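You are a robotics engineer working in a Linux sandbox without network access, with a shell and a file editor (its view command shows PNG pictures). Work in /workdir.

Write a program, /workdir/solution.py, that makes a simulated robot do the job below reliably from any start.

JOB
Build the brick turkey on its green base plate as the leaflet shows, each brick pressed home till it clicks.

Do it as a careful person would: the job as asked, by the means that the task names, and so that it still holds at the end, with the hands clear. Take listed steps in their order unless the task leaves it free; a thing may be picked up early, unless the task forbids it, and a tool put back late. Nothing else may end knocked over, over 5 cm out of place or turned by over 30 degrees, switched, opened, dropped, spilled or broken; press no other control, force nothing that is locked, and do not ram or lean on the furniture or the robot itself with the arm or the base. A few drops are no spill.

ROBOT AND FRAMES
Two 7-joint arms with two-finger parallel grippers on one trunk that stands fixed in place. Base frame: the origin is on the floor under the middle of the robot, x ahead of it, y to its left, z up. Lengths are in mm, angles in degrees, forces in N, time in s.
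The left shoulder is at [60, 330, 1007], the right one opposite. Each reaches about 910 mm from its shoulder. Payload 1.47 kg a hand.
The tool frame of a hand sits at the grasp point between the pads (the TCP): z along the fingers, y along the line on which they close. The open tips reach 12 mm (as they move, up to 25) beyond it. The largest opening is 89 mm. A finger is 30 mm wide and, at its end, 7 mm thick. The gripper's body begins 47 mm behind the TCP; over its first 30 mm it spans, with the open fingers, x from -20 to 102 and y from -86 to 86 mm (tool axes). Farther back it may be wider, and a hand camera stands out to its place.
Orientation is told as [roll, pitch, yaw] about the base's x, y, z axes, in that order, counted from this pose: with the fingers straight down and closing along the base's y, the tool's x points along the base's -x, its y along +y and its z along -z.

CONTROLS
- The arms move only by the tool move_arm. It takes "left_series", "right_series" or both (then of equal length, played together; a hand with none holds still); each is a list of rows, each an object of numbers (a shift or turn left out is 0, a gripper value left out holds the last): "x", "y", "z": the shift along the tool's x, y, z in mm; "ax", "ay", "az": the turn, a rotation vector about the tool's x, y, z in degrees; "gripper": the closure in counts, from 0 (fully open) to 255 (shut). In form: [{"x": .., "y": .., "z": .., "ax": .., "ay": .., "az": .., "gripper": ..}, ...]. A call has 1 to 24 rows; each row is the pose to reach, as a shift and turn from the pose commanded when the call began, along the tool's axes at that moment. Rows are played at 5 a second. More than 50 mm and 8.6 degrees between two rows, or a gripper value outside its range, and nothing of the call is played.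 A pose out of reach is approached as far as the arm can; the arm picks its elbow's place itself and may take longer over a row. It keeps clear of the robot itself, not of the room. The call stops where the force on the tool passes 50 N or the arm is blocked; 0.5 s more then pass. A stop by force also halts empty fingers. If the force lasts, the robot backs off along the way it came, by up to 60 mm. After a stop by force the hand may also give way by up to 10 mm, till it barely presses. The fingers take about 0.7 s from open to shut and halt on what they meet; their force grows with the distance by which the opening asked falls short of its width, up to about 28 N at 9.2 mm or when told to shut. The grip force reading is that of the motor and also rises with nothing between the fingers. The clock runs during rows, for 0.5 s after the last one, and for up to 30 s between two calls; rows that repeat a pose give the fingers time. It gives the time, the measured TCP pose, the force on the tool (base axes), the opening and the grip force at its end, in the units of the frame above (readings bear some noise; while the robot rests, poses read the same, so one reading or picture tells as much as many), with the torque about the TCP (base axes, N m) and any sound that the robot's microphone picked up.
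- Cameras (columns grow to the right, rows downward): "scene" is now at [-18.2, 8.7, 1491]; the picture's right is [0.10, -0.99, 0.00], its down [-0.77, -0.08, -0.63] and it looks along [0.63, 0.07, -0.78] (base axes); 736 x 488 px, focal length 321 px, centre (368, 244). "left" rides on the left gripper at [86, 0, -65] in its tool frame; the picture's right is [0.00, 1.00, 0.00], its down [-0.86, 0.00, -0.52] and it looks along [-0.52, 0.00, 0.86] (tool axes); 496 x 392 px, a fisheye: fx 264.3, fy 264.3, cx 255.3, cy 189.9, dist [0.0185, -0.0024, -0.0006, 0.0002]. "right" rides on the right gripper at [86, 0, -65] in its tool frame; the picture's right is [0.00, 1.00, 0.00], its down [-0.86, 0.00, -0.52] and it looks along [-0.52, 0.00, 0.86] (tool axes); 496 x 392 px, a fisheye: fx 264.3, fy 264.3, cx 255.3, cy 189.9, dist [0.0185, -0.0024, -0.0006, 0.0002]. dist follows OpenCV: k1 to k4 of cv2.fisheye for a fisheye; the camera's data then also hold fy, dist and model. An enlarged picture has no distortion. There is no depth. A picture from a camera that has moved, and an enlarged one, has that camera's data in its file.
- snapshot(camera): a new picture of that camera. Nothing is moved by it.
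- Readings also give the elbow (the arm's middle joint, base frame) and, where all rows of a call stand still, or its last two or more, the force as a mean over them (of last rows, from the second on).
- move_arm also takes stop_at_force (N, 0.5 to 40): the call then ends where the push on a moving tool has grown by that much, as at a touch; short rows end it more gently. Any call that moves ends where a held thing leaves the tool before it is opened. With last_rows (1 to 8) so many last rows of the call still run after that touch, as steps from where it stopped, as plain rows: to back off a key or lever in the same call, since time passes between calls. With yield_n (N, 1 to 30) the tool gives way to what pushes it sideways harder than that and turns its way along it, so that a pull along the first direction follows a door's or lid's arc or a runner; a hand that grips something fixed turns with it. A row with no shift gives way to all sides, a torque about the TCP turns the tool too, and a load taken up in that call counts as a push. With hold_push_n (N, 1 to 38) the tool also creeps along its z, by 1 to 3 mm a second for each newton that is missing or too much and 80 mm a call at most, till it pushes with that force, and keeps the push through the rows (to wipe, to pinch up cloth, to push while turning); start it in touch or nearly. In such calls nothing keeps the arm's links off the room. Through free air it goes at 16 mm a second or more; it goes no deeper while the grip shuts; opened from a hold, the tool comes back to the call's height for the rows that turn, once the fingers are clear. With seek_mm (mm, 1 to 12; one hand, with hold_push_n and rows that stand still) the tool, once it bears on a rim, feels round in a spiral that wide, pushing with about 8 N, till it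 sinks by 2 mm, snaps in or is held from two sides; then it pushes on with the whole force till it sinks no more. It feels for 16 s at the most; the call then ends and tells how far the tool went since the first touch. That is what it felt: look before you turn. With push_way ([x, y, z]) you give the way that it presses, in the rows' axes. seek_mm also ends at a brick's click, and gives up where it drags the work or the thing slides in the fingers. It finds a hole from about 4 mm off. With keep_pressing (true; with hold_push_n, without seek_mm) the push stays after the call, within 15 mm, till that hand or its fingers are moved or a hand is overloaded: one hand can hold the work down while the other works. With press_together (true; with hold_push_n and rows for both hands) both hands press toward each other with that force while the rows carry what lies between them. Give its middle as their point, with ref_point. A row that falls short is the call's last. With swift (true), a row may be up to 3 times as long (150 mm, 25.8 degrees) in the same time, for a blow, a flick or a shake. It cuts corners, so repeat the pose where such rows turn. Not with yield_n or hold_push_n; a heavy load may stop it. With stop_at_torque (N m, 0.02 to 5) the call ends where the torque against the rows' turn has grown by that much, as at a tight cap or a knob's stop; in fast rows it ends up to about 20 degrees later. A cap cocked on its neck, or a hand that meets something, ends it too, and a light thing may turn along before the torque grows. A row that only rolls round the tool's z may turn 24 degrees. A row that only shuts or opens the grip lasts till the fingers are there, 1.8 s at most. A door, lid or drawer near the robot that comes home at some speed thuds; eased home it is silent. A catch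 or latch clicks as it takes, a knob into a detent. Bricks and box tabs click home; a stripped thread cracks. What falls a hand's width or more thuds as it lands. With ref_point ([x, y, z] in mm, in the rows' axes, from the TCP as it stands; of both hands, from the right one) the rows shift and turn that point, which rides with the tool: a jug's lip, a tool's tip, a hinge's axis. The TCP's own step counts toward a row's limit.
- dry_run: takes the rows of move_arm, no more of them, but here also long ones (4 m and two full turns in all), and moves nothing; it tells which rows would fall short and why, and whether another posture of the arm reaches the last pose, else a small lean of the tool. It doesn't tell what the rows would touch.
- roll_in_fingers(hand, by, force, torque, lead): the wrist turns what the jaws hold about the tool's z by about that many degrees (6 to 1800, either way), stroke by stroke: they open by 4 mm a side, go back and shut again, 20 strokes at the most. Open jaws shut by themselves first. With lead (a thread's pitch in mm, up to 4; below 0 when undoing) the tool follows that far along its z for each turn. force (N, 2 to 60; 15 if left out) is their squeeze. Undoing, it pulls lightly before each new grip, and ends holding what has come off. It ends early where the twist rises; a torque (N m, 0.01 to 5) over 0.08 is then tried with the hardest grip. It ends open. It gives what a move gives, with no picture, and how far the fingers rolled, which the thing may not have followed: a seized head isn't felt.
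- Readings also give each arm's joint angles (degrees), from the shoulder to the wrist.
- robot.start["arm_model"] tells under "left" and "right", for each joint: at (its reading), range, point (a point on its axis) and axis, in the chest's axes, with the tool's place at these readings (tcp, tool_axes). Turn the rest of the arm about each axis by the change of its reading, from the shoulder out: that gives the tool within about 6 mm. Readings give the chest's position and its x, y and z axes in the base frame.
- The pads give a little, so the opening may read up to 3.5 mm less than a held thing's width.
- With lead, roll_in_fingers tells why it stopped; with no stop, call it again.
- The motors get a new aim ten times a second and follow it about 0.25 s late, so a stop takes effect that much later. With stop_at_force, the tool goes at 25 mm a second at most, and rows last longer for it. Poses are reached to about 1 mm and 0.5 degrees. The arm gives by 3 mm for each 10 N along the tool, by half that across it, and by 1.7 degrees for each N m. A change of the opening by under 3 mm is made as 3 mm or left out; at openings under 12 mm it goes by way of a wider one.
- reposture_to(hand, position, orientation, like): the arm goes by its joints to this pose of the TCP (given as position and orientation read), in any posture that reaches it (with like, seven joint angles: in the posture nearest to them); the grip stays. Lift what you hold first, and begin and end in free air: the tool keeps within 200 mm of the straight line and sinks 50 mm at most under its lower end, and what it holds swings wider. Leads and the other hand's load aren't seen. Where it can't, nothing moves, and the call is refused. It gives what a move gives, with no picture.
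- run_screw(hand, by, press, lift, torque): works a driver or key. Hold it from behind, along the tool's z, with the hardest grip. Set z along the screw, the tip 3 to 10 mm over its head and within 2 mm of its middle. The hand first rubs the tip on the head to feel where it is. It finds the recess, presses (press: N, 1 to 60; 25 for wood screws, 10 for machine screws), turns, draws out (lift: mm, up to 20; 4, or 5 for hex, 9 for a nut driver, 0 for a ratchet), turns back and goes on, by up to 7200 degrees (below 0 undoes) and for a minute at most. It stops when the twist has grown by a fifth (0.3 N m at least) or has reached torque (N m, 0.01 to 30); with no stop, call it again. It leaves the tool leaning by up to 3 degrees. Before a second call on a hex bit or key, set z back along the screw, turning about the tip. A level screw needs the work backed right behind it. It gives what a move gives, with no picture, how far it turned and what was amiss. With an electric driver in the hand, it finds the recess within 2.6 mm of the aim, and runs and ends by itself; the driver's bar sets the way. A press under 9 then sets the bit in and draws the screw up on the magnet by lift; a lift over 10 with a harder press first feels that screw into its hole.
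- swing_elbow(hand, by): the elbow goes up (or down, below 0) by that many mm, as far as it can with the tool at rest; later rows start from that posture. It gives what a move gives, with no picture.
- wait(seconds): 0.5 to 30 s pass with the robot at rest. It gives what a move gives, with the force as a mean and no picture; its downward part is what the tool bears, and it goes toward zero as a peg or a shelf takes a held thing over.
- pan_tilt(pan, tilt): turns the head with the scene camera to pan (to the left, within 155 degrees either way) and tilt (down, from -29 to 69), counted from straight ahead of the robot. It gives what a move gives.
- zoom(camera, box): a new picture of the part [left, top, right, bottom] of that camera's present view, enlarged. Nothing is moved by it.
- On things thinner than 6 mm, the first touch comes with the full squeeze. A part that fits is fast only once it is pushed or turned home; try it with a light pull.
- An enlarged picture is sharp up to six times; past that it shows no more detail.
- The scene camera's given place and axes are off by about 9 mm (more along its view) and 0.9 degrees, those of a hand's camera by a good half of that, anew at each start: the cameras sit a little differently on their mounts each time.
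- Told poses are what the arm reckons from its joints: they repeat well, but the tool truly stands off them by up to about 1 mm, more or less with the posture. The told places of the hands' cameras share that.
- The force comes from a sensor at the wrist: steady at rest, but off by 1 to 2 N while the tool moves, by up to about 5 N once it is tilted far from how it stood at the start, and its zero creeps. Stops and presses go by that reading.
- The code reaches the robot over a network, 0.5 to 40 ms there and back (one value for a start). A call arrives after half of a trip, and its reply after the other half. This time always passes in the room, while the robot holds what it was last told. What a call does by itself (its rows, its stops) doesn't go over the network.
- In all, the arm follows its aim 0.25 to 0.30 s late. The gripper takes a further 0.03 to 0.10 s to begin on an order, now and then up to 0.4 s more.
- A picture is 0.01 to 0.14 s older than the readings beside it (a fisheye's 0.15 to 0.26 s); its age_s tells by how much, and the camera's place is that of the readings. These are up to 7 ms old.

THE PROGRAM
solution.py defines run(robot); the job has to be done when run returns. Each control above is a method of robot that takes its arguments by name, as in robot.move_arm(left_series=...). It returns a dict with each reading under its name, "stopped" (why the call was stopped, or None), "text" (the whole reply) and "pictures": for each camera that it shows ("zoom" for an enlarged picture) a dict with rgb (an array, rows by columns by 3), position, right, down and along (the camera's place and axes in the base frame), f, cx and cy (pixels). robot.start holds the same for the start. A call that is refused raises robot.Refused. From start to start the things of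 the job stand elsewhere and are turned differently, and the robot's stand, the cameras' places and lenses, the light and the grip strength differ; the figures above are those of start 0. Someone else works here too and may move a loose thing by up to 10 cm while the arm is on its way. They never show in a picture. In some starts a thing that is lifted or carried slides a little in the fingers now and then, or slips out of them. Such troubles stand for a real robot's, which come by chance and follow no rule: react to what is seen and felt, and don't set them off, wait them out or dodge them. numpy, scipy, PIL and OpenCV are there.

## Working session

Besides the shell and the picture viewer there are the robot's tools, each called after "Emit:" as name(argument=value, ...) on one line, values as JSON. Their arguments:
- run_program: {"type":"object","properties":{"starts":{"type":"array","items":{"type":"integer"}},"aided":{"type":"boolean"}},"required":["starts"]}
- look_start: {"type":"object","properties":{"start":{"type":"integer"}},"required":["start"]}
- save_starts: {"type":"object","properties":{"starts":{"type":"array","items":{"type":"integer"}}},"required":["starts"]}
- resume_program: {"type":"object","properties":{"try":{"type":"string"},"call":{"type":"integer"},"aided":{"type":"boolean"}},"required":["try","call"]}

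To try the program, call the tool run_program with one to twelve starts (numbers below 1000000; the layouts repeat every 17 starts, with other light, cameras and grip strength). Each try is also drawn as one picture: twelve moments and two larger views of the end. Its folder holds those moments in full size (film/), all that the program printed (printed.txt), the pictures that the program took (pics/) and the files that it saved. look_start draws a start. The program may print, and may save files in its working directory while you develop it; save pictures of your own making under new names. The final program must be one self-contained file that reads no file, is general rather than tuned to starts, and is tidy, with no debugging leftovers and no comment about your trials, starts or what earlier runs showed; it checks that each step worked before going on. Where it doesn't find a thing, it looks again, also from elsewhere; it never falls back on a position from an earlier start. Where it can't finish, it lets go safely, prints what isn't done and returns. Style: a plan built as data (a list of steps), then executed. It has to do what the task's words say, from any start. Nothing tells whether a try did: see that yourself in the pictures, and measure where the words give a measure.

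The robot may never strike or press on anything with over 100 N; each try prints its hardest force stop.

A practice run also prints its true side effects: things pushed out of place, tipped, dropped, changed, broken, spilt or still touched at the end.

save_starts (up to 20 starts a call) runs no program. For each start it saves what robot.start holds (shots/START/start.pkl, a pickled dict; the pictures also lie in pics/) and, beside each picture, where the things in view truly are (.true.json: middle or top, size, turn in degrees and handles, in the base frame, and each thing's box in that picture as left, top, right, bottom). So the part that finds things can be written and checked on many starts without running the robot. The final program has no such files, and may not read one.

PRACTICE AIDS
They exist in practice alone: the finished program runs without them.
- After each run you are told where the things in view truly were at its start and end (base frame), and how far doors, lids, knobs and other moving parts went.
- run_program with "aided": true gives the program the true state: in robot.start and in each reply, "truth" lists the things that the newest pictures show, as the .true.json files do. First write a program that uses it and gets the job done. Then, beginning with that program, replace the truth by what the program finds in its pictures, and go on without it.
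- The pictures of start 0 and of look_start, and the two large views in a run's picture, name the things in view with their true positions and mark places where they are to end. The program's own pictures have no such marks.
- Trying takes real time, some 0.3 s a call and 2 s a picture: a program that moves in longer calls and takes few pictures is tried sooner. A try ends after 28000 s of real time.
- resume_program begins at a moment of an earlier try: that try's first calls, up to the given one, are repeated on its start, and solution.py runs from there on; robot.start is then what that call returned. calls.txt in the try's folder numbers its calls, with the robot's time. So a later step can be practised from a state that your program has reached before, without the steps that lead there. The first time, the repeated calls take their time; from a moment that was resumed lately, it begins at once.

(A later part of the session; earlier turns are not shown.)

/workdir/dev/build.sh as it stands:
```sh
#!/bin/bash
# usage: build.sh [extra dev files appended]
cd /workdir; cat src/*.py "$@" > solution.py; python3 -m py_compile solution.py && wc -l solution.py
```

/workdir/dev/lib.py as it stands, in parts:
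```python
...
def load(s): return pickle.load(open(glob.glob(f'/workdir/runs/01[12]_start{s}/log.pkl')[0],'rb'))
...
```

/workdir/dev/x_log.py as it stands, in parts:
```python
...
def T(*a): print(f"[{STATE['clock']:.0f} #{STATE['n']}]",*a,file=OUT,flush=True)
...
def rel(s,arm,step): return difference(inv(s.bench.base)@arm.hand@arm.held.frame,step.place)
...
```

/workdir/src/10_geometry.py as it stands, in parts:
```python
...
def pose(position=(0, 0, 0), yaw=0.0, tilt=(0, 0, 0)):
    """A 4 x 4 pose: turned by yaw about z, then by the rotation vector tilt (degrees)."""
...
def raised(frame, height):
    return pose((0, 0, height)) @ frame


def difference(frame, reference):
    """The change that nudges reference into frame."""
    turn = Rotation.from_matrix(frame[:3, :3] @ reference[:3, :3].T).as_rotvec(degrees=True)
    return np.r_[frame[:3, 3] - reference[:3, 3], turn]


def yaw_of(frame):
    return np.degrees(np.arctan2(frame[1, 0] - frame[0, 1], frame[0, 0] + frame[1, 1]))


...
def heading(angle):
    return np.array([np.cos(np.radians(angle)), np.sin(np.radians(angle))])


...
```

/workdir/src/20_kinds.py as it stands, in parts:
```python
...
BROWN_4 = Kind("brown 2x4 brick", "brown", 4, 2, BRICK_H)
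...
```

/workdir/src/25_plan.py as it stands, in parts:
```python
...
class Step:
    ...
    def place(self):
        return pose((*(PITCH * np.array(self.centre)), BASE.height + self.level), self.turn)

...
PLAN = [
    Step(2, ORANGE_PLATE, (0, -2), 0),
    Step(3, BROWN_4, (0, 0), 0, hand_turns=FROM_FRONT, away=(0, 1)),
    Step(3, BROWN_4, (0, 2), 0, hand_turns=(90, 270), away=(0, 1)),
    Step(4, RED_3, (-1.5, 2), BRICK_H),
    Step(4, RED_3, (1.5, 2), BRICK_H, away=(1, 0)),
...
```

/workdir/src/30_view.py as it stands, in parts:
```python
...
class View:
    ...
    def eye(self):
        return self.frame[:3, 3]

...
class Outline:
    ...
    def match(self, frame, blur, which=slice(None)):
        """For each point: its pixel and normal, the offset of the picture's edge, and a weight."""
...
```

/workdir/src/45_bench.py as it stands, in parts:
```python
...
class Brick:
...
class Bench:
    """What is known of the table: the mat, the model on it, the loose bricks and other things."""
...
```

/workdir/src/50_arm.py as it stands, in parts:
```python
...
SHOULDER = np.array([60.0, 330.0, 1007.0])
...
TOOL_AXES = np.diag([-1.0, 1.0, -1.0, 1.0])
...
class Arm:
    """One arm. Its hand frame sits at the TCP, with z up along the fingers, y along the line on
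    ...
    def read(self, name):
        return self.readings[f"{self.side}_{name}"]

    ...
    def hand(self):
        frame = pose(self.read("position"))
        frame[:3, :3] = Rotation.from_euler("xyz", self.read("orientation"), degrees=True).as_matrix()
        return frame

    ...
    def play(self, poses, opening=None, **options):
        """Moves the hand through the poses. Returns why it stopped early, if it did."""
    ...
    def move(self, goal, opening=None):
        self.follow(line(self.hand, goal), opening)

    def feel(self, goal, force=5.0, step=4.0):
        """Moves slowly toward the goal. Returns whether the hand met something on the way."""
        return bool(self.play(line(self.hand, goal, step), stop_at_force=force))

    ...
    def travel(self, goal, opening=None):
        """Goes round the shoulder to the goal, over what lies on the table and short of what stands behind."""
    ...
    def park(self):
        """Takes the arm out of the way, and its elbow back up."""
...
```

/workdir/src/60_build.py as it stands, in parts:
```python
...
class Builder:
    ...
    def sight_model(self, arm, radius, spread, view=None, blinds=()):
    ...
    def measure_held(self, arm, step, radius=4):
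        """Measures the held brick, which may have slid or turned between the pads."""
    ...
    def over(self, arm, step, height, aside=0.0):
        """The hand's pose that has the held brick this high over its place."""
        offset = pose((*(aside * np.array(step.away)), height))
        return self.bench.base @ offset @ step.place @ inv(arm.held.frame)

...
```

```bash
cd /workdir && cat > dev/e_quant.py <<'E'

def run(robot):
    out=open('q.txt','w')
    b=Builder(robot); arm=b.arms[0]; b.arms[1].park()
    arm.travel(pose((520,-40,860),97))
    h0=arm.hand
    def go(tag,rows,**k):
        r=robot.move_arm(left_series=rows,**k); arm.readings=r
        print(tag,difference(inv(h0@TOOL_AXES)@arm.hand@TOOL_AXES,np.eye(4)).round(1).tolist(),r['left_joint angles'],file=out,flush=True)
    for i in range(3): go('zero',[{}])
    for i in range(14): go(f'x {0.25*(i+1)}',[{'x':0.25}])
    for i in range(14): go(f'x {3.5-0.25*(i+1)}',[{'x':-0.25}])
    for i in range(8): go(f'ax {0.15*(i+1):.2f}',[{'ax':0.15}])
    go('ax 0',[{'ax':-1.2}])
    for i in range(6): go(f'updown y {0.3*(i+1):.1f}',[{'z':-8,'y':0.3},{'z':-8,'y':0.3},{'y':0.3}])
    for i in range(4): go(f'updown same',[{'z':-8},{'z':-8},{}])
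    for i in range(8): go(f'z {i+1}',[{'z':1}])
    for i in range(3): go('zero5',[{}]*5)
    for i in range(6): go(f'x5 {0.3*(i+1):.1f}',[{'x':0.3}]*5)
E
dev/build.sh dev/e_quant.py
```

```text
1324 solution.py
```

Emit:
run_program(starts=[5])

```text
start 5: the program ran to its end; ended at 74 s after 71 calls; force stops 0; side effects: none; picture: runs/016_start5/film.png
truly, at the start (base frame, mm): green base plate middle [516.0, -42.0, 753.0], turned -172.0 degrees; orange two-by-four building plate middle [626.0, 266.0, 753.0], turned 42.0 degrees; brown two-by-four brick middle [360.0, -195.0, 760.0], turned 29.0 degrees; brown two-by-four brick middle [417.0, -423.0, 760.0], turned -22.0 degrees; red two-by-three brick middle [499.0, -272.0, 760.0], turned -113.0 degrees; red two-by-three brick middle [362.0, 163.0, 760.0], turned 101.0 degrees; brown two-by-four brick middle [482.0, -150.0, 760.0], turned 110.0 degrees; orange two-by-four brick middle [375.0, -285.0, 760.0], turned -106.0 degrees; orange two-by-four brick middle [457.0, 208.0, 760.0], turned 88.0 degrees; yellow two-by-four brick middle [394.0, 350.0, 760.0], turned 89.0 degrees; yellow two-by-two sloped brick middle [346.0, 14.0, 760.0], turned 124.0 degrees; yellow two-by-two sloped brick middle [626.0, 160.0, 760.0], turned -81.0 degrees; red two-by-two brick middle [532.0, 352.0, 760.0], turned 10.0 degrees; yellow two-by-three building plate middle [522.0, 448.0, 745.0], turned -146.0 degrees; brown two-by-two brick middle [484.0, 98.0, 760.0], turned 90.0 degrees; black round brick middle [433.0, 81.0, 760.0], turned -75.0 degrees
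truly, at the end (base frame, mm): green base plate middle [516.0, -42.0, 753.0], turned -172.0 degrees; orange two-by-four building plate middle [626.0, 266.0, 753.0], turned 42.0 degrees; brown two-by-four brick middle [360.0, -195.0, 760.0], turned 29.0 degrees; brown two-by-four brick middle [417.0, -423.0, 760.0], turned -22.0 degrees; red two-by-three brick middle [499.0, -272.0, 760.0], turned -113.0 degrees; red two-by-three brick middle [362.0, 163.0, 760.0], turned 101.0 degrees; brown two-by-four brick middle [482.0, -150.0, 760.0], turned 110.0 degrees; orange two-by-four brick middle [375.0, -285.0, 760.0], turned -106.0 degrees; orange two-by-four brick middle [457.0, 208.0, 760.0], turned 88.0 degrees; yellow two-by-four brick middle [394.0, 350.0, 760.0], turned 89.0 degrees; yellow two-by-two sloped brick middle [346.0, 14.0, 760.0], turned 124.0 degrees; yellow two-by-two sloped brick middle [626.0, 160.0, 760.0], turned -81.0 degrees; red two-by-two brick middle [532.0, 352.0, 760.0], turned 10.0 degrees; yellow two-by-three building plate middle [522.0, 448.0, 745.0], turned -146.0 degrees; brown two-by-two brick middle [484.0, 98.0, 760.0], turned 90.0 degrees; black round brick middle [433.0, 81.0, 760.0], turned -75.0 degrees
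```

```bash
cd /workdir && cat runs/016_start5/q.txt
```

```text
zero [0.1, 0.1, -0.6, 0.0, 0.1, 0.1] [44.3, 29.1, -6.6, 95.6, 3.6, 55.3, -46.6]
zero [0.1, 0.1, -0.6, 0.0, 0.1, 0.1] [44.3, 29.1, -6.6, 95.6, 3.6, 55.3, -46.6]
zero [0.1, 0.1, -0.6, 0.0, 0.1, 0.1] [44.3, 29.1, -6.6, 95.6, 3.6, 55.3, -46.6]
x 0.25 [1.2, 0.4, -0.6, 0.0, 0.1, 0.1] [44.4, 29.2, -6.5, 95.5, 3.6, 55.4, -46.5]
x 0.5 [1.1, 0.3, -0.5, 0.0, 0.1, 0.1] [44.4, 29.2, -6.5, 95.5, 3.6, 55.4, -46.6]
x 0.75 [1.1, 0.3, -0.6, 0.0, 0.1, 0.1] [44.4, 29.2, -6.5, 95.5, 3.6, 55.4, -46.6]
x 1.0 [1.1, 0.3, -0.6, 0.0, 0.1, 0.1] [44.4, 29.2, -6.5, 95.5, 3.6, 55.4, -46.6]
x 1.25 [1.1, 0.3, -0.6, 0.0, 0.1, 0.1] [44.4, 29.2, -6.5, 95.5, 3.6, 55.4, -46.6]
x 1.5 [1.9, 0.4, -0.7, 0.0, 0.1, 0.1] [44.4, 29.3, -6.5, 95.3, 3.6, 55.5, -46.5]
x 1.75 [1.9, 0.3, -0.6, 0.0, 0.1, 0.1] [44.4, 29.3, -6.5, 95.3, 3.6, 55.5, -46.5]
x 2.0 [1.9, 0.3, -0.7, 0.0, 0.1, 0.1] [44.4, 29.3, -6.5, 95.3, 3.6, 55.5, -46.5]
x 2.25 [1.9, 0.3, -0.7, 0.0, 0.1, 0.1] [44.4, 29.3, -6.5, 95.3, 3.6, 55.5, -46.5]
x 2.5 [1.9, 0.3, -0.7, 0.0, 0.1, 0.1] [44.4, 29.3, -6.5, 95.3, 3.6, 55.5, -46.5]
x 2.75 [1.9, 0.3, -0.7, 0.0, 0.1, 0.1] [44.4, 29.3, -6.5, 95.3, 3.6, 55.5, -46.5]
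x 3.0 [3.2, 0.5, -0.3, 0.0, 0.1, 0.1] [44.5, 29.5, -6.5, 95.1, 3.6, 55.5, -46.4]
x 3.25 [3.2, 0.5, -0.4, 0.0, 0.1, 0.1] [44.5, 29.4, -6.5, 95.1, 3.6, 55.5, -46.4]
x 3.5 [3.2, 0.4, -0.4, 0.0, 0.1, 0.1] [44.5, 29.4, -6.5, 95.1, 3.6, 55.5, -46.4]
x 3.25 [3.2, 0.5, -0.4, 0.0, 0.1, 0.1] [44.5, 29.4, -6.5, 95.1, 3.6, 55.5, -46.4]
x 3.0 [3.2, 0.5, -0.4, 0.0, 0.1, 0.1] [44.5, 29.4, -6.5, 95.1, 3.6, 55.5, -46.4]
x 2.75 [3.2, 0.5, -0.4, 0.0, 0.1, 0.1] [44.5, 29.4, -6.5, 95.1, 3.6, 55.5, -46.4]
x 2.5 [3.2, 0.5, -0.4, 0.0, 0.1, 0.1] [44.5, 29.4, -6.5, 95.1, 3.6, 55.5, -46.4]
x 2.25 [1.8, 0.2, -0.5, 0.0, 0.1, 0.1] [44.4, 29.3, -6.5, 95.3, 3.6, 55.4, -46.5]
x 2.0 [2.0, 0.3, -0.6, 0.0, 0.1, 0.1] [44.4, 29.3, -6.5, 95.3, 3.6, 55.5, -46.5]
x 1.75 [1.9, 0.3, -0.6, 0.0, 0.1, 0.1] [44.4, 29.3, -6.5, 95.3, 3.6, 55.5, -46.5]
x 1.5 [2.0, 0.3, -0.6, 0.0, 0.1, 0.1] [44.4, 29.3, -6.5, 95.3, 3.6, 55.5, -46.5]
x 1.25 [2.0, 0.3, -0.6, 0.0, 0.1, 0.1] [44.4, 29.3, -6.5, 95.3, 3.6, 55.5, -46.5]
x 1.0 [0.9, 0.0, -0.5, 0.0, 0.1, 0.1] [44.3, 29.2, -6.5, 95.5, 3.6, 55.4, -46.6]
x 0.75 [1.0, 0.1, -0.6, 0.0, 0.1, 0.1] [44.3, 29.2, -6.5, 95.5, 3.6, 55.4, -46.5]
x 0.5 [1.0, 0.1, -0.5, 0.0, 0.1, 0.1] [44.3, 29.2, -6.5, 95.5, 3.6, 55.4, -46.5]
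x 0.25 [1.0, 0.1, -0.6, 0.0, 0.1, 0.1] [44.3, 29.2, -6.5, 95.5, 3.6, 55.4, -46.5]
x 0.0 [1.0, 0.1, -0.6, 0.0, 0.1, 0.1] [44.3, 29.2, -6.5, 95.5, 3.6, 55.4, -46.5]
ax 0.15 [1.0, 0.1, -0.6, 0.0, 0.1, 0.1] [44.3, 29.2, -6.5, 95.5, 3.6, 55.4, -46.5]
ax 0.30 [1.1, 0.1, -0.6, 0.0, 0.1, 0.1] [44.3, 29.2, -6.5, 95.5, 3.6, 55.4, -46.5]
ax 0.45 [1.0, 0.1, -0.6, 0.0, 0.1, 0.1] [44.3, 29.2, -6.5, 95.5, 3.6, 55.4, -46.5]
ax 0.60 [1.0, 0.2, -0.6, 0.5, 0.2, 0.1] [44.5, 28.9, -6.6, 96.1, 3.3, 54.7, -46.3]
ax 0.75 [1.0, 0.2, -0.6, 0.5, 0.2, 0.1] [44.5, 28.9, -6.6, 96.1, 3.3, 54.7, -46.3]
ax 0.90 [1.0, 0.2, -0.6, 0.5, 0.2, 0.1] [44.5, 28.9, -6.6, 96.1, 3.3, 54.7, -46.3]
ax 1.05 [1.0, 0.2, -0.5, 0.5, 0.2, 0.1] [44.5, 28.9, -6.6, 96.1, 3.3, 54.7, -46.3]
ax 1.20 [1.1, 0.3, -0.6, 1.0, 0.3, 0.1] [44.8, 28.6, -6.7, 96.7, 3.0, 54.0, -46.0]
ax 0 [1.1, 0.1, -0.6, 0.0, 0.1, 0.1] [44.3, 29.2, -6.4, 95.5, 3.6, 55.4, -46.5]
updown y 0.3 [0.9, 0.3, -0.9, 0.0, 0.2, 0.1] [44.2, 29.1, -6.3, 95.6, 3.5, 55.3, -46.5]
updown y 0.6 [0.7, 0.9, -0.5, 0.0, 0.1, 0.1] [44.1, 29.1, -6.2, 95.6, 3.4, 55.4, -46.4]
updown y 0.9 [-0.0, 1.2, 0.3, 0.0, 0.1, 0.1] [45.7, 29.1, -8.2, 95.9, 4.6, 55.3, -47.2]
updown y 1.2 [1.0, 1.5, -0.6, 0.0, 0.2, 0.1] [45.7, 29.1, -8.0, 95.7, 4.5, 55.3, -47.0]
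updown y 1.5 [0.2, 1.2, -0.2, 0.0, 0.1, 0.1] [45.5, 29.1, -7.8, 95.9, 4.4, 55.3, -47.0]
updown y 1.8 [0.4, 1.5, -0.1, 0.0, 0.1, 0.1] [45.4, 29.1, -7.7, 95.8, 4.3, 55.3, -46.9]
updown same [0.4, 1.4, -0.3, 0.0, 0.1, 0.1] [45.3, 29.1, -7.5, 95.8, 4.2, 55.3, -46.9]
updown same [0.6, 2.1, -0.5, 0.0, 0.1, 0.1] [45.2, 29.0, -7.4, 95.9, 4.1, 55.3, -46.8]
updown same [0.3, 1.5, -0.2, 0.0, 0.1, 0.1] [45.0, 29.0, -7.3, 95.9, 4.1, 55.2, -46.8]
updown same [0.5, 2.1, -0.8, 0.0, 0.1, 0.1] [45.0, 29.0, -7.1, 95.9, 4.0, 55.3, -46.7]
z 1 [0.4, 2.1, 0.8, 0.0, 0.1, 0.1] [44.9, 29.0, -7.1, 96.1, 4.0, 55.1, -46.7]
z 2 [0.1, 2.2, 2.1, 0.0, 0.1, 0.1] [44.9, 29.1, -7.1, 96.2, 4.0, 54.9, -46.7]
z 3 [0.3, 2.2, 3.0, 0.0, 0.1, 0.1] [44.9, 29.2, -7.1, 96.2, 4.0, 54.7, -46.7]
z 4 [0.3, 2.2, 3.0, 0.0, 0.1, 0.1] [44.9, 29.2, -7.1, 96.2, 4.0, 54.7, -46.7]
z 5 [0.5, 1.9, 4.2, 0.0, 0.1, 0.1] [44.9, 29.3, -7.1, 96.2, 4.0, 54.6, -46.7]
z 6 [0.4, 1.8, 6.1, 0.0, 0.1, 0.1] [44.9, 29.5, -7.0, 96.3, 4.0, 54.4, -46.7]
z 7 [0.6, 2.0, 7.0, 0.0, 0.1, 0.1] [44.9, 29.5, -7.0, 96.4, 4.0, 54.2, -46.7]
z 8 [0.6, 2.0, 7.0, 0.0, 0.1, 0.1] [44.9, 29.5, -7.0, 96.4, 4.0, 54.2, -46.7]
zero5 [0.3, 1.8, 8.1, 0.0, 0.1, 0.1] [44.9, 29.6, -7.0, 96.4, 4.0, 54.1, -46.7]
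zero5 [0.3, 1.8, 8.1, 0.0, 0.1, 0.1] [44.9, 29.6, -7.0, 96.4, 4.0, 54.1, -46.7]
zero5 [0.3, 1.8, 8.1, 0.0, 0.1, 0.1] [44.9, 29.6, -7.0, 96.4, 4.0, 54.1, -46.7]
x5 0.3 [0.3, 1.8, 8.1, 0.0, 0.1, 0.1] [44.9, 29.6, -7.0, 96.4, 4.0, 54.1, -46.7]
x5 0.6 [1.3, 1.8, 7.8, 0.0, 0.1, 0.1] [44.9, 29.7, -7.0, 96.2, 4.0, 54.2, -46.7]
x5 0.9 [1.3, 1.8, 7.8, 0.0, 0.1, 0.1] [44.9, 29.7, -7.0, 96.2, 4.0, 54.2, -46.7]
x5 1.2 [1.3, 1.9, 7.8, 0.0, 0.1, 0.1] [44.9, 29.7, -7.0, 96.2, 4.0, 54.2, -46.7]
x5 1.5 [2.3, 2.0, 7.7, 0.0, 0.1, 0.1] [44.9, 29.8, -6.9, 96.0, 4.0, 54.3, -46.6]
x5 1.8 [2.3, 2.0, 7.7, 0.0, 0.1, 0.1] [44.9, 29.8, -6.9, 96.0, 4.0, 54.3, -46.6]
```

```bash
cd /workdir && grep -l seek runs/*/solution.py; for r in 008 009 010; do echo == $r; grep -n -i -B2 -A6 "seek" runs/${r}_start5/solution.py | cut -c1-200 | head -40; cut -c1-420 runs/${r}_start5/printed.txt | tail -32; done 2>/dev/null | head -150
```

```text
runs/008_start5/solution.py
== 008
57-    robot.zoom(camera=h,box=[155,130,355,330])
58-    P('touch',b.go(h,[516,-42,780],R,step=1,stop_at_force=3))
59:    r=P('seek',robot.move_arm(right_series=[dict(z=0)]*8,hold_push_n=20,seek_mm=3))
60-    print(r['text'][:600])
61-    robot.zoom(camera=h,box=[155,130,355,330])
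62-    P('open',robot.move_arm(right_series=[dict(gripper=90)]))
63-    P('up',b.go(h,[516,-42,850],R))
64-    r=robot.snapshot(camera=h)
65-    print([t for t in r['truth'] if 'brown two-by-four' in t['name'] or 'green' in t['name']])
z+2 t=24.3 p=[482.2, -150.1, 840.3] o=[0.2, -0.3, -70.7] F=[-0.1, 0.2, -0.1] M=[-0.02, -0.02, 0.01] w=58.0 g=0.1 stop= 
down t=25.2 p=[482.2, -150.0, 778.0] o=[-0.2, 0.0, -70.1] F=[-0.2, 0.2, 0.0] M=[-0.04, -0.02, 0.01] w=58.0 g=0.1 stop= 
fix t=25.9 p=[482.0, -150.6, 779.3] o=[-0.1, -0.1, -70.2] F=[-0.1, 0.4, -0.2] M=[-0.05, -0.01, 0.0] w=58.0 g=0.1 stop= 
shut t=27.1 p=[482.0, -150.6, 779.3] o=[-0.1, -0.1, -69.7] F=[0.0, 0.3, -0.1] M=[-0.04, 0.0, 0.0] w=31.6 g=26.4 stop= 
up t=28.1 p=[481.3, -150.1, 830.3] o=[0.1, 0.3, -70.2] F=[0.1, 0.4, -0.5] M=[-0.05, 0.02, 0.01] w=31.6 g=27.2 stop= 
over t=31.3 p=[516.6, -41.7, 830.1] o=[0.3, 0.0, -172.2] F=[0.0, 0.0, -0.5] M=[-0.01, 0.0, 0.01] w=31.6 g=27.5 stop= 
over t=32.0 p=[516.2, -41.1, 796.5] o=[-0.1, 0.3, -171.6] F=[-0.2, 0.1, 0.2] M=[-0.01, -0.03, 0.01] w=31.6 g=26.4 stop= 
fix t=32.7 p=[515.9, -42.7, 795.5] o=[-0.2, -0.2, -172.1] F=[-0.2, 0.0, -0.1] M=[0.01, -0.03, 0.01] w=31.6 g=26.9 stop= 
fix t=33.5 p=[515.7, -41.5, 795.8] o=[0.5, 0.2, -172.1] F=[0.1, 0.1, -0.1] M=[-0.03, 0.0, 0.0] w=31.6 g=26.8 stop= 
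touch t=36.0 p=[515.8, -41.8, 789.2] o=[-0.1, 0.2, -172.1] F=[0.1, 0.4, 0.1] M=[-0.05, 0.01, 0.01] w=31.6 g=26.3 stop=stopped in row 10 (right hand): the force on the tool changed by as much as was asked; the 
seek t=53.1 p=[513.5, -41.1, 788.3] o=[-0.2, 0.5, -173.1] F=[0.9, -0.9, 6.5] M=[-0.09, -0.23, -0.02] w=31.6 g=27.0 stop= {'the right tool went since the first touch': [-3.1, -0.1, -0.8]}
clock: 53.1
left_position: [405.2, 222.9, 1090.3]
left_orientation: [0.0, 0.0, 0.0]
left_ft_force: [0.1, -0.2, -0.1]
left_mean force: [0.19, -0.12, -0.2]
left_moment: [0.03, 0.01, 0.01]
left_width: 88.8
left_grasp_force: 0.1
left_joint angles: [36.5, -23.4, -15.1, 118.6, -6.0, 84.1, -156.8]
left_elbow: [11.9, 381.8, 1296.0]
right_position: [513.5, -41.1, 788.3]
right_orientation: [-0.2, 0.5, -173.1]
right_ft_force: [0.9, -0.9, 6.5]
right_mean force: [0.01, 0.07, 7.66]
right_moment: [-0.09, -0.23, -0.02]
right_width: 31.6
right_grasp_force: 27.0
right_joint angles: [3.7, 30.8, 30.9, 112.1, -23.
open t=54.5 p=[513.4, -41.0, 788.3] o=[-0.2, 0.5, -173.1] F=[0.0, 0.3, -0.2] M=[-0.04, -0.01, 0.01] w=57.6 g=0.0 stop= 
up t=55.4 p=[513.6, -43.0, 843.9] o=[0.2, -0.6, -171.0] F=[0.1, -0.1, -0.7] M=[0.0, 0.01, 0.01] w=57.6 g=0.0 stop= 
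[{'name': 'green base plate', 'centre': [514.0, -41.0, 753.0], 'size': [128.0, 96.0, 11.0], 'yaw': -173.0, 'tilt': 0, 'foot_top_z': [748.0, 759.0]}, {'name': 'brown two-by-four brick', 'centre': [360.0, -195.0, 760.0], 'size': [64.0, 32.0, 23.0], 'yaw': 29.0, 'tilt': 0, 'foot_top_z': [748.0, 771.0]}, {'name': 'brown two-by-four brick', 'centre': [417.0, -423.0, 760.0], 'size': [64.0, 32.0, 23.0], 'yaw': -22.0, 'tilt'
== 009
start t=36.0 p=[515.8, -41.7, 789.4] o=[-0.1, 0.2, -172.1] F=[0.1, 0.4, 0.1] M=[-0.05, 0.01, 0.01] w=31.6 g=26.9 stop=stopped in row 10 (right hand): the force on the tool changed by as much as was asked; the {'arm_model': {'left': {'at': [36.47, -23.38, -15.11, 118.62, -5.97, 84.08, -156.83], 'range': [[-175.0, 175.0], [-116.0, 118.0], [-175.0, 175.0], [-3.0, 181.0], [-175.0, 175.0], [-95.0, 178.0], [-175.0, 175.0]]
z t=36.7 p=[516.0, -41.6, 789.4] o=[-0.1, 0.3, -172.1] F=[-0.2, 0.0, 2.2] M=[-0.07, 0.06, 0.0] w=31.6 g=26.6 stop= 
z t=37.4 p=[516.0, -41.5, 789.4] o=[0.0, 0.2, -172.1] F=[-1.0, -0.6, 4.4] M=[-0.09, 0.07, 0.02] w=31.6 g=27.0 stop= 
z t=38.1 p=[516.6, -41.2, 789.1] o=[0.0, 0.3, -172.1] F=[-1.7, -1.2, 7.8] M=[-0.11, 0.12, 0.01] w=31.6 g=27.7 stop= 
z t=38.9 p=[516.7, -41.1, 789.1] o=[-0.1, 0.3, -172.1] F=[-2.6, -0.9, 9.4] M=[-0.11, 0.11, 0.02] w=31.6 g=26.6 stop= 
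z t=39.6 p=[516.8, -41.1, 788.9] o=[-0.1, 0.2, -172.1] F=[-2.1, -1.3, 11.1] M=[-0.09, 0.07, 0.02] w=31.6 g=26.5 stop= 
z t=40.3 p=[516.9, -41.1, 788.9] o=[-0.2, 0.1, -172.1] F=[-3.2, -2.2, 13.5] M=[-0.1, 0.09, 0.03] w=31.6 g=27.3 stop= 
z t=41.1 p=[517.0, -41.0, 788.8] o=[-0.2, 0.1, -172.1] F=[-3.8, -2.6, 15.1] M=[-0.13, 0.11, 0.01] w=31.6 g=27.4 stop= 
z t=41.8 p=[517.3, -40.6, 788.6] o=[-0.2, 0.1, -172.1] F=[-4.3, -3.3, 18.4] M=[-0.16, 0.2, 0.0] w=31.6 g=26.7 stop= 
z t=42.5 p=[517.5, -40.5, 788.4] o=[-0.2, 0.1, -172.0] F=[-5.2, -2.8, 19.8] M=[-0.15, 0.15, -0.01] w=31.6 g=27.1 stop= 
z t=43.2 p=[517.6, -40.4, 785.7] o=[-0.3, 0.3, -172.1] F=[-2.8, -1.9, 16.9] M=[-0.13, 0.14, 0.0] w=31.6 g=27.0 stop= {'heard': 'click'}
z t=44.0 p=[517.7, -40.4, 785.7] o=[-0.2, 0.2, -172.1] F=[-3.9, -2.8, 19.5] M=[-0.16, 0.16, -0.01] w=31.6 g=27.3 stop= 
z t=44.7 p=[517.8, -40.3, 785.6] o=[-0.2, 0.2, -172.1] F=[-4.7, -3.3, 21.3] M=[-0.17, 0.16, 0.0] w=31.6 g=26.5 stop= 
back t=45.4 p=[517.4, -40.6, 785.6] o=[-0.2, 0.2, -172.0] F=[1.3, 1.4, 5.8] M=[-0.14, 0.0, 0.01] w=31.6 g=26.8 stop= 
open t=46.8 p=[517.2, -41.0, 785.7] o=[-0.2, 0.2, -172.0] F=[-0.1, 0.4, 0.0] M=[-0.07, -0.03, 0.0] w=57.6 g=0.0 stop= 
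up t=47.9 p=[514.9, -42.6, 846.3] o=[0.2, -0.3, -172.1] F=[-0.1, 0.2, -0.1] M=[-0.03, -0.02, 0.0] w=57.6 g=0.1 stop= 
[{'name': 'green base plate', 'centre': [518.0, -41.0, 753.0], 'size': [128.0, 96.0, 11.0], 'yaw': -172.0, 'tilt': 0, 'foot_top_z': [748.0, 759.0]}, {'name': 'brown two-by-four brick', 'centre': [518.0, -41.0, 766.0], 'size': [64.0, 32.0, 23.0], 'yaw': 8.0, 'tilt': 0, 'foot_top_z': [754.0, 778.0]}]
== 010
look t=4.6 p=[534.9, -45.7, 864.8] o=[0.0, 0.0, -9.9] F=[-0.3, 0.3, -0.5] M=[-0.04, -0.02, 0.01] w=88.8 g=0.0 stop=  [-19.4, 38.4, 60.9, 103.3, -38.1, 61.7, -114.5]
look t=7.3 p=[516.4, -62.0, 866.9] o=[-0.1, -0.1, -90.3] F=[-0.1, 0.2, -0.1] M=[-0.03, -0.01, 0.01] w=88.8 g=0.1 stop=  [-14.0, 26.0, 49.5, 110.5, -24.1, 54.6, -42.6]
look t=9.9 p=[496.6, -45.1, 866.7] o=[0.0, 0.0, -169.8] F=[0.1, 0.3, 0.0] M=[-0.05, 0.01, 0.0] w=88.8 g=0.1 stop=  [0.2, 19.8, 35.5, 113.2, -14.5, 51.5, 33.1]
look t=12.6 p=[509.5, -23.5, 865.0] o=[0.1, -0.1, 109.9] F=[0.0, 0.1, -0.1] M=[-0.01, -0.01, 0.01] w=88.8 g=0.1 stop=  [13.4, 22.0, 23.1, 107.7, -10.5, 52.4, 111.5]
look t=13.7 p=[518.8, -51.7, 926.9] o=[-0.3, 0.1, 110.1] F=[0.0, 0.3, -0.2] M=[-0.05, 0.01, 0.0] w=88.8 g=0.1 stop=  [10.4, 15.6, 23.1, 105.4, -7.2, 60.1, 106.2]
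look t=16.2 p=[456.8, -51.8, 845.9] o=[0.2, 0.0, -170.1] F=[0.1, 0.2, 0.1] M=[-0.02, 0.02, 0.01] w=88.8 g=0.0 stop=  [0.8, 14.9, 35.5, 123.0, -12.4, 45.5, 34.2]
look t=18.6 p=[324.1, 46.4, 830.9] o=[-0.1, 0.0, 124.1] F=[0.0, 0.2, -0.2] M=[-0.01, 0.0, 0.0] w=88.8 g=0.1 stop=  [22.3, 11.7, 33.0, 129.5, -9.7, 41.0, 118.0]
look t=21.5 p=[345.3, 13.9, 829.6] o=[-0.1, -0.1, -146.0] F=[0.0, 0.2, -0.1] M=[-0.04, 0.01, 0.01] w=88.8 g=0.2 stop=  [8.6, 10.6, 41.8, 132.1, -10.7, 40.5, 24.2]
look t=23.3 p=[426.3, 42.3, 829.6] o=[-0.2, 0.2, -99.8] F=[0.3, 0.4, -0.1] M=[-0.04, 0.05, 0.0] w=88.8 g=0.1 stop=  [4.0, 27.3, 44.8, 114.1, -25.3, 48.6, -17.4]
look t=24.6 p=[432.6, 81.2, 830.0] o=[0.1, 0.0, -75.1] F=[0.0, 0.1, 0.1] M=[-0.01, 0.01, 0.01] w=88.8 g=0.1 stop=  [7.4, 34.7, 46.7, 105.4, -31.1, 53.4, -36.7]
look t=26.6 p=[494.9, -187.9, 830.5] o=[-0.1, 0.2, -70.2] F=[-0.1, 0.4, 0.0] M=[-0.05, -0.01, 0.0] w=88.8 g=0.1 stop=  [-34.9, 16.2, 53.7, 129.3, -19.1, 42.7, -77.8]
look t=29.5 p=[482.1, -150.7, 830.0] o=[0.0, 0.0, -160.0] F=[-0.2, 0.2, -0.2] M=[-0.04, -0.03, 0.01] w=88.8 g=0.1 stop=  [-15.7, 12.7, 39.1, 129.4, -12.1, 41.4, 11.9]
over t=32.0 p=[516.0, -41.5, 829.5] o=[0.2, -0.5, -81.8] F=[0.0, 0.0, -0.2] M=[-0.02, -0.01, 0.01] w=82.0 g=0.1 stop=  [-10.6, 32.7, 48.5, 109.2, -31.5, 52.2, -44.6]
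over t=32.9 p=[516.0, -42.5, 784.9] o=[-0.1, 0.1, -81.9] F=[0.5, -0.1, 0.0] M=[-0.01, 0.06, 0.0] w=82.0 g=0.0 stop=  [-9.5, 38.0, 46.2, 110.1, -36.6, 47.8, -41.7]
touch t=35.1 p=[516.8, -41.1, 773.7] o=[0.0, 0.2, -81.9] F=[0.1, 0.0, 0.9] M=[-0.02, -0.02, 0.0] w=82.0 g=0.1 stop=stopped in row 8 (right hand): the force on the tool changed by as much as was asked; the   [-8.4, 39.3, 44.9, 109.8, -37.7, 46.7, -41.0]
press t=36.9 p=[517.2, -41.0, 772.9] o=[0.1, 0.2, -81.9] F=[-0.7, -0.8, 8.2] M=[-0.07, 0.1, 0.02] w=83.2 g=3.3 stop=  [-8.4, 39.4, 44.8, 109.8, -37.8, 46.5, -41.0]
drag t=39.8 p=[585.3, -41.1, 772.5] o=[-0.4, 0.1, -125.0] F=[-2.4, 0.0, 7.6] M=[0.11, 0.21, 0.08] w=83.6 g=3.8 stop=  [1.2, 44.7, 33.8, 94.1, -29.9, 50.7, -8.3]
up t=40.7 p=[585.0, -43.5, 826.2] o=[0.0, -0.2, -125.2] F=[0.0, 0.2, -0.2] M=[-0.04, 0.0, 0.0] w=82.0 g=0.0 stop=stopped in row 2 (right hand): the held thing left the tool; the commanded pose is now the  [-0.1, 39.2, 35.9, 93.6, -26.6, 56.2, -10.0]
[{'name': 'green base plate', 'centre': [584.0, -39.0, 753.0], 'size': [128.0, 96.0, 11.0], 'yaw': 148.0, 'tilt': 0, 'foot_top_z': [748.0, 759.0]}]
```

```bash
cd /workdir
cat > dev/e_wig.py <<'E'

def attach(self,arm,step):
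    bench=self.bench
    arm.travel(self.over(arm,step,20)); self.measure_held(arm,step,24)
    def look():
        b0=bench.base; bench.base=pose((*b0[:2,3],bench.level),yaw_of(b0))
        bench.base=self.sight_model(arm,4,(5,5,.3,.1,.1,5),None,[(step.kind,arm.hand@arm.held.frame)]).frame
        T('R model moved',difference(bench.base,b0)[[0,1,5]])
    def R(t): T('R',t,rel(self,arm,step)[[0,1,2,5]],arm.read('ft_force'))
    trials=[((0,0),0),((.8,0),0),((0,1.2),0),((-1.5,0),0),((1.2,1.2),0),((0,-2),0),((2.2,0),0),((0,0),1.5),((-1,-1),-1),((0,0),3)]
    for force in (3,):
      for off,yaw in trials:
        T('R ---- trial',off,yaw,force)
        goal=bench.base@pose((*off,7),yaw)@step.place@inv(arm.held.frame)
        arm.move(goal); arm.move(goal)
        arm.feel(raised(arm.hand,-10),force=2,step=1.5); R('touch')
        h=arm.hand
        arm.play([h]*4,hold_push_n=force); R('push')
        h=arm.hand
        ring=[pose((*(r*heading(a)),0))@h for r in (1.2,2.2) for a in range(0,360,45)]+[h,h]
        arm.play(ring,hold_push_n=force); R('wiggled')
        arm.move(raised(arm.hand,22)); look()
    raise RuntimeError('end')
Builder.attach=attach
PLAN[:]=PLAN[1:2]
E
dev/build.sh dev/x_log.py dev/e_wig.py
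```

```text
1391 solution.py
```

Emit:
run_program(starts=[5])

```text
start 5: the program ran to its end; ended at 107 s after 74 calls; force stops 0; side effects: none; picture: runs/017_start5/film.png
truly, at the start (base frame, mm): green base plate middle [516.0, -42.0, 753.0], turned -172.0 degrees; orange two-by-four building plate middle [626.0, 266.0, 753.0], turned 42.0 degrees; brown two-by-four brick middle [360.0, -195.0, 760.0], turned 29.0 degrees; brown two-by-four brick middle [417.0, -423.0, 760.0], turned -22.0 degrees; red two-by-three brick middle [499.0, -272.0, 760.0], turned -113.0 degrees; red two-by-three brick middle [362.0, 163.0, 760.0], turned 101.0 degrees; brown two-by-four brick middle [482.0, -150.0, 760.0], turned 110.0 degrees; orange two-by-four brick middle [375.0, -285.0, 760.0], turned -106.0 degrees; orange two-by-four brick middle [457.0, 208.0, 760.0], turned 88.0 degrees; yellow two-by-four brick middle [394.0, 350.0, 760.0], turned 89.0 degrees; yellow two-by-two sloped brick middle [346.0, 14.0, 760.0], turned 124.0 degrees; yellow two-by-two sloped brick middle [626.0, 160.0, 760.0], turned -81.0 degrees; red two-by-two brick middle [532.0, 352.0, 760.0], turned 10.0 degrees; yellow two-by-three building plate middle [522.0, 448.0, 745.0], turned -146.0 degrees; brown two-by-two brick middle [484.0, 98.0, 760.0], turned 90.0 degrees; black round brick middle [433.0, 81.0, 760.0], turned -75.0 degrees
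truly, at the end (base frame, mm): green base plate middle [549.0, 114.0, 767.0], turned -25.0 degrees; orange two-by-four building plate middle [626.0, 266.0, 753.0], turned 42.0 degrees; brown two-by-four brick middle [550.0, 112.0, 784.0], turned 155.0 degrees; brown two-by-four brick middle [417.0, -423.0, 760.0], turned -22.0 degrees; red two-by-three brick middle [499.0, -272.0, 760.0], turned -113.0 degrees; red two-by-three brick middle [362.0, 163.0, 760.0], turned 101.0 degrees; brown two-by-four brick middle [482.0, -150.0, 760.0], turned 110.0 degrees; orange two-by-four brick middle [375.0, -285.0, 760.0], turned -106.0 degrees; orange two-by-four brick middle [457.0, 208.0, 760.0], turned 88.0 degrees; yellow two-by-four brick middle [394.0, 350.0, 760.0], turned 89.0 degrees; yellow two-by-two sloped brick middle [346.0, 14.0, 760.0], turned 124.0 degrees; yellow two-by-two sloped brick middle [626.0, 160.0, 760.0], turned -81.0 degrees; red two-by-two brick middle [532.0, 352.0, 760.0], turned 10.0 degrees; yellow two-by-three building plate middle [522.0, 448.0, 745.0], turned -146.0 degrees; brown two-by-two brick middle [483.0, 97.0, 760.0], turned 89.0 degrees; black round brick middle [433.0, 81.0, 760.0], turned -75.0 degrees
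[91 #62] step 3 (brown 2x4 brick): the model isn't where it was
[106 #72] step 3 (brown 2x4 brick): the base plate isn't in view
[106 #74] step 3 (brown 2x4 brick): the base plate isn't in view
Not done: step 3 (brown 2x4 brick)
```

```bash
cd /workdir && cat > dev/tr.sh <<'E'
#!/bin/bash
# tr.sh RUN [from call] [to call] : compact trace
awk -v a=${2:-0} -v b=${3:-99999} '{match($0,/#[0-9]+/); n=substr($0,RSTART+1,RLENGTH-1)+0; if(n>=a&&n<=b)print}' /workdir/runs/$1*/trace.txt | sed 's/stopped in row \([0-9]*\).*as far along as t[a-z]*/ROW\1/; s/stop_at_force/stop/; s/hold_push_n/push/; s/  */ /g' | cut -c1-${W:-200}
E
chmod +x dev/tr.sh; dev/tr.sh 017 43 66 | grep -v loose
```

```text
[64 #43] move l 4 [516.4, -41.4, 816.1] [0.0, 0.1, -129.0] F [0.0, -0.3, 0.3] w 0.0 18.2 
[67 #44] move l 19 {'stop': 3} [516.3, -41.2, 783.0] [-0.1, 0.1, -129.0] F [0.7, -0.2, 0.5] w 0.0 18.5 ROW13 
[68 #45] move l 2 [516.4, -40.8, 832.5] [0.0, 0.1, -129.1] F [0.2, 0.0, -0.4] w 0.0 18.9 
[68 #45] calibrated left [-0.46 0.92 2.99 0.23 -0.03 0.14] [515.9 -41.2 748.2] yaw 8.2 tilt [ 0. -0.]
[72 #46] move l 16 [358.3, -194.5, 822.6] [-0.8, 0.3, 119.4] F [0.1, -0.1, 0.3] w 76.0 0.1 
[72 #48] spot brown 2x4 brick 1 ('0.83 0.86', [-0.7, 1.0, -0.9, 0.4, 1.0, -0.4], '[ 359. -193.9 747.9] yaw 29.3 tilt [0.7 0.2]')
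[73 #49] move l 1 [359.4, -193.7, 800.7] [0.0, 0.4, 119.4] F [0.2, -0.4, 0.1] w 76.0 0.0 
[75 #50] move l 6 {'stop': 5.0} [358.9, -193.7, 775.1] [0.1, -0.3, 119.4] F [0.1, -0.2, 0.0] w 76.0 0.0 
[77 #51] move l 1 [358.8, -193.6, 775.3] [0.1, -0.3, 119.4] F [0.1, -0.1, 0.1] w 63.6 26.8 
[77 #51] held [ -0.5 -0.1 -27.4] yaw -90.1 tilt [-0.1 0.3] [40.5, 42.1, 24.1, 93.5, -21.0, 49.3, 12.4]
[80 #52] move l 11 [515.4, -40.9, 801.4] [-0.2, -0.4, 98.4] F [0.0, 0.1, -0.2] w 63.6 26.3 
[80 #54] spot brown 2x4 brick 1 ('0.85 0.92', [-0.4, -0.5, 0.3, -0.3, -0.1, 0.5], '[515.2 -41.7 774.3] yaw 8.9 tilt [-0.2 -0.4]')
[80 #54] spot green base plate 1 ('0.85 0.95', [0.3, -0.5, -0.0, 0.0, -0.0, -0.1], '[516.2 -41.7 748.2] yaw 8.1 tilt [ 0. -0.]')
[80 #54] in hand [ -0.8 0.4 -27.2] yaw -89.5 tilt [-0.2 0.6] rel [-1. 0.16 19.71 -0.27 -0.37 0.75]
[80 #54] R ---- trial (0, 0) 0 3
[82 #55] move l 1 [517.4, -41.6, 789.3] [0.5, -0.5, 97.5] F [-0.3, 0.0, 0.3] w 63.6 26.8 
[82 #56] move l 1 [515.9, -40.8, 788.9] [-0.2, -0.9, 97.5] F [0.3, 0.1, -0.5] w 63.6 27.1 
[84 #57] move l 7 {'stop': 2} [516.3, -41.0, 784.9] [-0.1, -0.8, 97.6] F [0.1, -0.2, 0.1] w 63.6 26.6 ROW5 
[84 #57] R touch [-0.16 0.22 3.11 -0.05] [0.1, -0.2, 0.1]
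[85 #58] move l 4 {'push': 3} [516.6, -41.2, 784.9] [-0.1, -0.8, 97.5] F [-0.5, 0.7, 3.4] w 63.6 26.6 
[85 #58] R push [ 0.1 -0.02 3.11 -0.15] [-0.5, 0.7, 3.4]
[89 #59] move l 18 {'push': 3} [516.5, -42.0, 784.8] [-0.1, -0.8, 97.5] F [-0.7, -0.5, 2.5] w 63.6 26.9 
[89 #59] R wiggled [-0.11 -0.8 3.01 -0.15] [-0.7, -0.5, 2.5]
[90 #60] move l 1 [515.8, -40.6, 804.7] [-0.1, -0.9, 97.6] F [0.4, -0.3, -0.4] w 63.6 26.3 
[91 #62] spot green base plate 1 None
[91 #62] SETBACK in do the model isn't where it was
[91 #62] empty
[92 #63] move l 1 [516.4, -40.4, 830.2] [-0.1, -0.8, 97.6] F [0.1, -0.2, -0.5] w 63.6 27.0 
[92 #63] set_down
[97 #64] move l 20 [548.3, 114.3, 829.7] [0.0, -0.7, -113.6] F [-0.1, 0.0, -0.6] w 63.6 26.8 
[98 #65] move l 1 [549.4, 114.8, 799.0] [0.1, -0.8, -113.8] F [-0.1, 0.3, 5.5] w 63.6 26.4 
[98 #66] move l 10 {'stop': 3} [549.3, 114.9, 799.0] [0.0, -0.7, -113.7] F [0.1, -0.3, 0.8] w 63.6 26.9 ROW2 
```

```bash
cd /workdir
cat > dev/e_wig2.py <<'E'

def _run(robot):
    robot.start['pictures']={s:dict(json.load(open(f'/workdir/start0/pics/000_{s}.json')),rgb=np.zeros((392,496,3))) for s in('left','right')} if 0 else robot.start['pictures']
    self=Builder.__new__(Builder); self.bench=bench=Bench(); self.robot=robot
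    arm=Arm.__new__(Arm); arm.robot=robot; arm.side='left'; arm.bench=bench; arm.readings=robot.wait(seconds=.5); arm.sign=1; arm.shoulder=SHOULDER
    bench.base=pose((516.2,-41.7,748.2),8.1); bench.level=748.2; step=PLAN[1]
    arm.held=Brick(BROWN_4,pose((-.8,.4,-27.2),-89.5))
    def R(t): T('R',t,rel(self,arm,step)[[0,1,2,5]],arm.read('ft_force')); return rel(self,arm,step)[2]
    for off,yaw in TRIALS:
        T('R ---- trial',off,yaw)
        goal=bench.base@pose((*off,7),yaw)@step.place@inv(arm.held.frame)
        arm.move(goal); arm.move(goal)
        arm.feel(raised(arm.hand,-10),force=2,step=1.5); z=R('touch')
        arm.play([arm.hand]*4,hold_push_n=3); z=R('push')
        if WIG and z>3.7:
            h=arm.hand
            for r in (1.2,2.2):
                arm.play([pose((*(r*heading(a)),0))@h for a in range(0,361,45)]+[h],hold_push_n=3); z=R('wiggled')
        if z<3.7: break
        arm.move(raised(arm.hand,5))
WIG=False
TRIALS=[((r*.7,r*.7),0) for r in (3.5,2.8,2.4,2.1,1.8,1.5,1.2,1,.8,.6,.3)]
E
dev/build.sh dev/x_log.py dev/e_wig2.py
```

```text
1388 solution.py
```

Emit:
resume_program(try="017_start5", call=54)

```text
start 5: the program ran to its end; ended at 136 s after 56 calls; force stops 0; side effects: turkey is still touched; picture: runs/018_start5/film.png
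truly, at the start (base frame, mm): green base plate middle [516.0, -42.0, 753.0], turned -172.0 degrees; orange two-by-four building plate middle [626.0, 266.0, 753.0], turned 42.0 degrees; brown two-by-four brick middle [360.0, -195.0, 760.0], turned 29.0 degrees; brown two-by-four brick middle [417.0, -423.0, 760.0], turned -22.0 degrees; red two-by-three brick middle [499.0, -272.0, 760.0], turned -113.0 degrees; red two-by-three brick middle [362.0, 163.0, 760.0], turned 101.0 degrees; brown two-by-four brick middle [482.0, -150.0, 760.0], turned 110.0 degrees; orange two-by-four brick middle [375.0, -285.0, 760.0], turned -106.0 degrees; orange two-by-four brick middle [457.0, 208.0, 760.0], turned 88.0 degrees; yellow two-by-four brick middle [394.0, 350.0, 760.0], turned 89.0 degrees; yellow two-by-two sloped brick middle [346.0, 14.0, 760.0], turned 124.0 degrees; yellow two-by-two sloped brick middle [626.0, 160.0, 760.0], turned -81.0 degrees; red two-by-two brick middle [532.0, 352.0, 760.0], turned 10.0 degrees; yellow two-by-three building plate middle [522.0, 448.0, 745.0], turned -146.0 degrees; brown two-by-two brick middle [484.0, 98.0, 760.0], turned 90.0 degrees; black round brick middle [433.0, 81.0, 760.0], turned -75.0 degrees
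truly, at the end (base frame, mm): green base plate middle [520.0, -45.0, 753.0], turned -172.0 degrees; orange two-by-four building plate middle [626.0, 266.0, 753.0], turned 42.0 degrees; brown two-by-four brick middle [517.0, -42.0, 773.0], turned 7.0 degrees; brown two-by-four brick middle [417.0, -423.0, 760.0], turned -22.0 degrees; red two-by-three brick middle [499.0, -272.0, 760.0], turned -113.0 degrees; red two-by-three brick middle [362.0, 163.0, 760.0], turned 101.0 degrees; brown two-by-four brick middle [482.0, -150.0, 760.0], turned 110.0 degrees; orange two-by-four brick middle [375.0, -285.0, 760.0], turned -106.0 degrees; orange two-by-four brick middle [458.0, 208.0, 760.0], turned 88.0 degrees; yellow two-by-four brick middle [394.0, 350.0, 760.0], turned 89.0 degrees; yellow two-by-two sloped brick middle [346.0, 14.0, 760.0], turned 124.0 degrees; yellow two-by-two sloped brick middle [626.0, 160.0, 760.0], turned -81.0 degrees; red two-by-two brick middle [532.0, 352.0, 760.0], turned 10.0 degrees; yellow two-by-three building plate middle [522.0, 448.0, 745.0], turned -146.0 degrees; brown two-by-two brick middle [484.0, 98.0, 760.0], turned 90.0 degrees; black round brick middle [433.0, 81.0, 760.0], turned -75.0 degrees
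```

```bash
cd /workdir && grep " R " runs/018_start5/trace.txt | cut -c1-120
```

```text
[82 #1] R ---- trial (2.4499999999999997, 2.4499999999999997) 0
[84 #4] R touch [2.2  2.88 3.9  0.3 ] [0.2, -0.2, 0.6]
[86 #5] R push [2.34 2.76 3.8  0.2 ] [-0.8, 0.6, 3.7]
[86 #6] R ---- trial (1.9599999999999997, 1.9599999999999997) 0
[89 #9] R touch [ 1.38  1.71  4.   -0.2 ] [0.0, -0.1, -0.3]
[91 #10] R push [ 1.82  1.19  4.01 -0.2 ] [0.5, -0.8, 2.3]
[91 #11] R ---- trial (1.68, 1.68) 0
[94 #14] R touch [ 1.92  0.85  4.19 -0.2 ] [0.3, -0.2, 0.3]
[96 #15] R push [ 2.11  1.12  4.1  -0.3 ] [-0.8, 0.3, 3.5]
[96 #16] R ---- trial (1.47, 1.47) 0
[99 #19] R touch [ 1.48  0.99  3.9  -0.2 ] [0.1, -0.1, 0.1]
[100 #20] R push [ 1.75  0.7   3.91 -0.2 ] [0.8, -0.7, 2.6]
[101 #21] R ---- trial (1.26, 1.26) 0
[104 #24] R touch [2.58 1.36 4.2  0.3 ] [0.3, 0.0, 0.3]
[106 #25] R push [2.8  1.12 4.1  0.2 ] [-0.5, 0.9, 3.3]
[106 #26] R ---- trial (1.0499999999999998, 1.0499999999999998) 0
[109 #29] R touch [0.85 0.11 3.8  0.3 ] [-0.2, -0.2, 0.4]
[110 #30] R push [ 1.16 -0.23  3.81  0.2 ] [-0.5, -0.6, 2.9]
[111 #31] R ---- trial (0.84, 0.84) 0
[114 #34] R touch [1.31 0.23 3.9  0.3 ] [0.1, -0.3, 0.1]
[116 #35] R push [ 1.43 -0.04  3.8   0.2 ] [-0.8, 0.7, 3.5]
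[116 #36] R ---- trial (0.7, 0.7) 0
[119 #39] R touch [0.78 0.71 3.8  0.3 ] [0.2, -0.2, 0.6]
[120 #40] R push [0.99 0.42 3.7  0.2 ] [-0.7, 1.0, 3.9]
[121 #41] R ---- trial (0.5599999999999999, 0.5599999999999999) 0
[124 #44] R touch [ 0.71  0.32  3.8  -0.2 ] [0.1, -0.1, 0.4]
[125 #45] R push [ 0.34  0.12  3.7  -0.3 ] [-0.2, 0.5, 3.5]
[126 #46] R ---- trial (0.42, 0.42) 0
[129 #49] R touch [0.98 0.37 4.   0.2 ] [0.2, 0.1, 0.4]
[130 #50] R push [ 1.33 -0.03  4.    0.2 ] [-0.5, 0.7, 3.1]
[131 #51] R ---- trial (0.21, 0.21) 0
[134 #54] R touch [-0.4  -0.04  3.8  -0.3 ] [0.0, -0.5, 0.3]
[136 #55] R push [-0.14 -0.37  3.8  -0.3 ] [-0.8, 0.7, 3.5]
```

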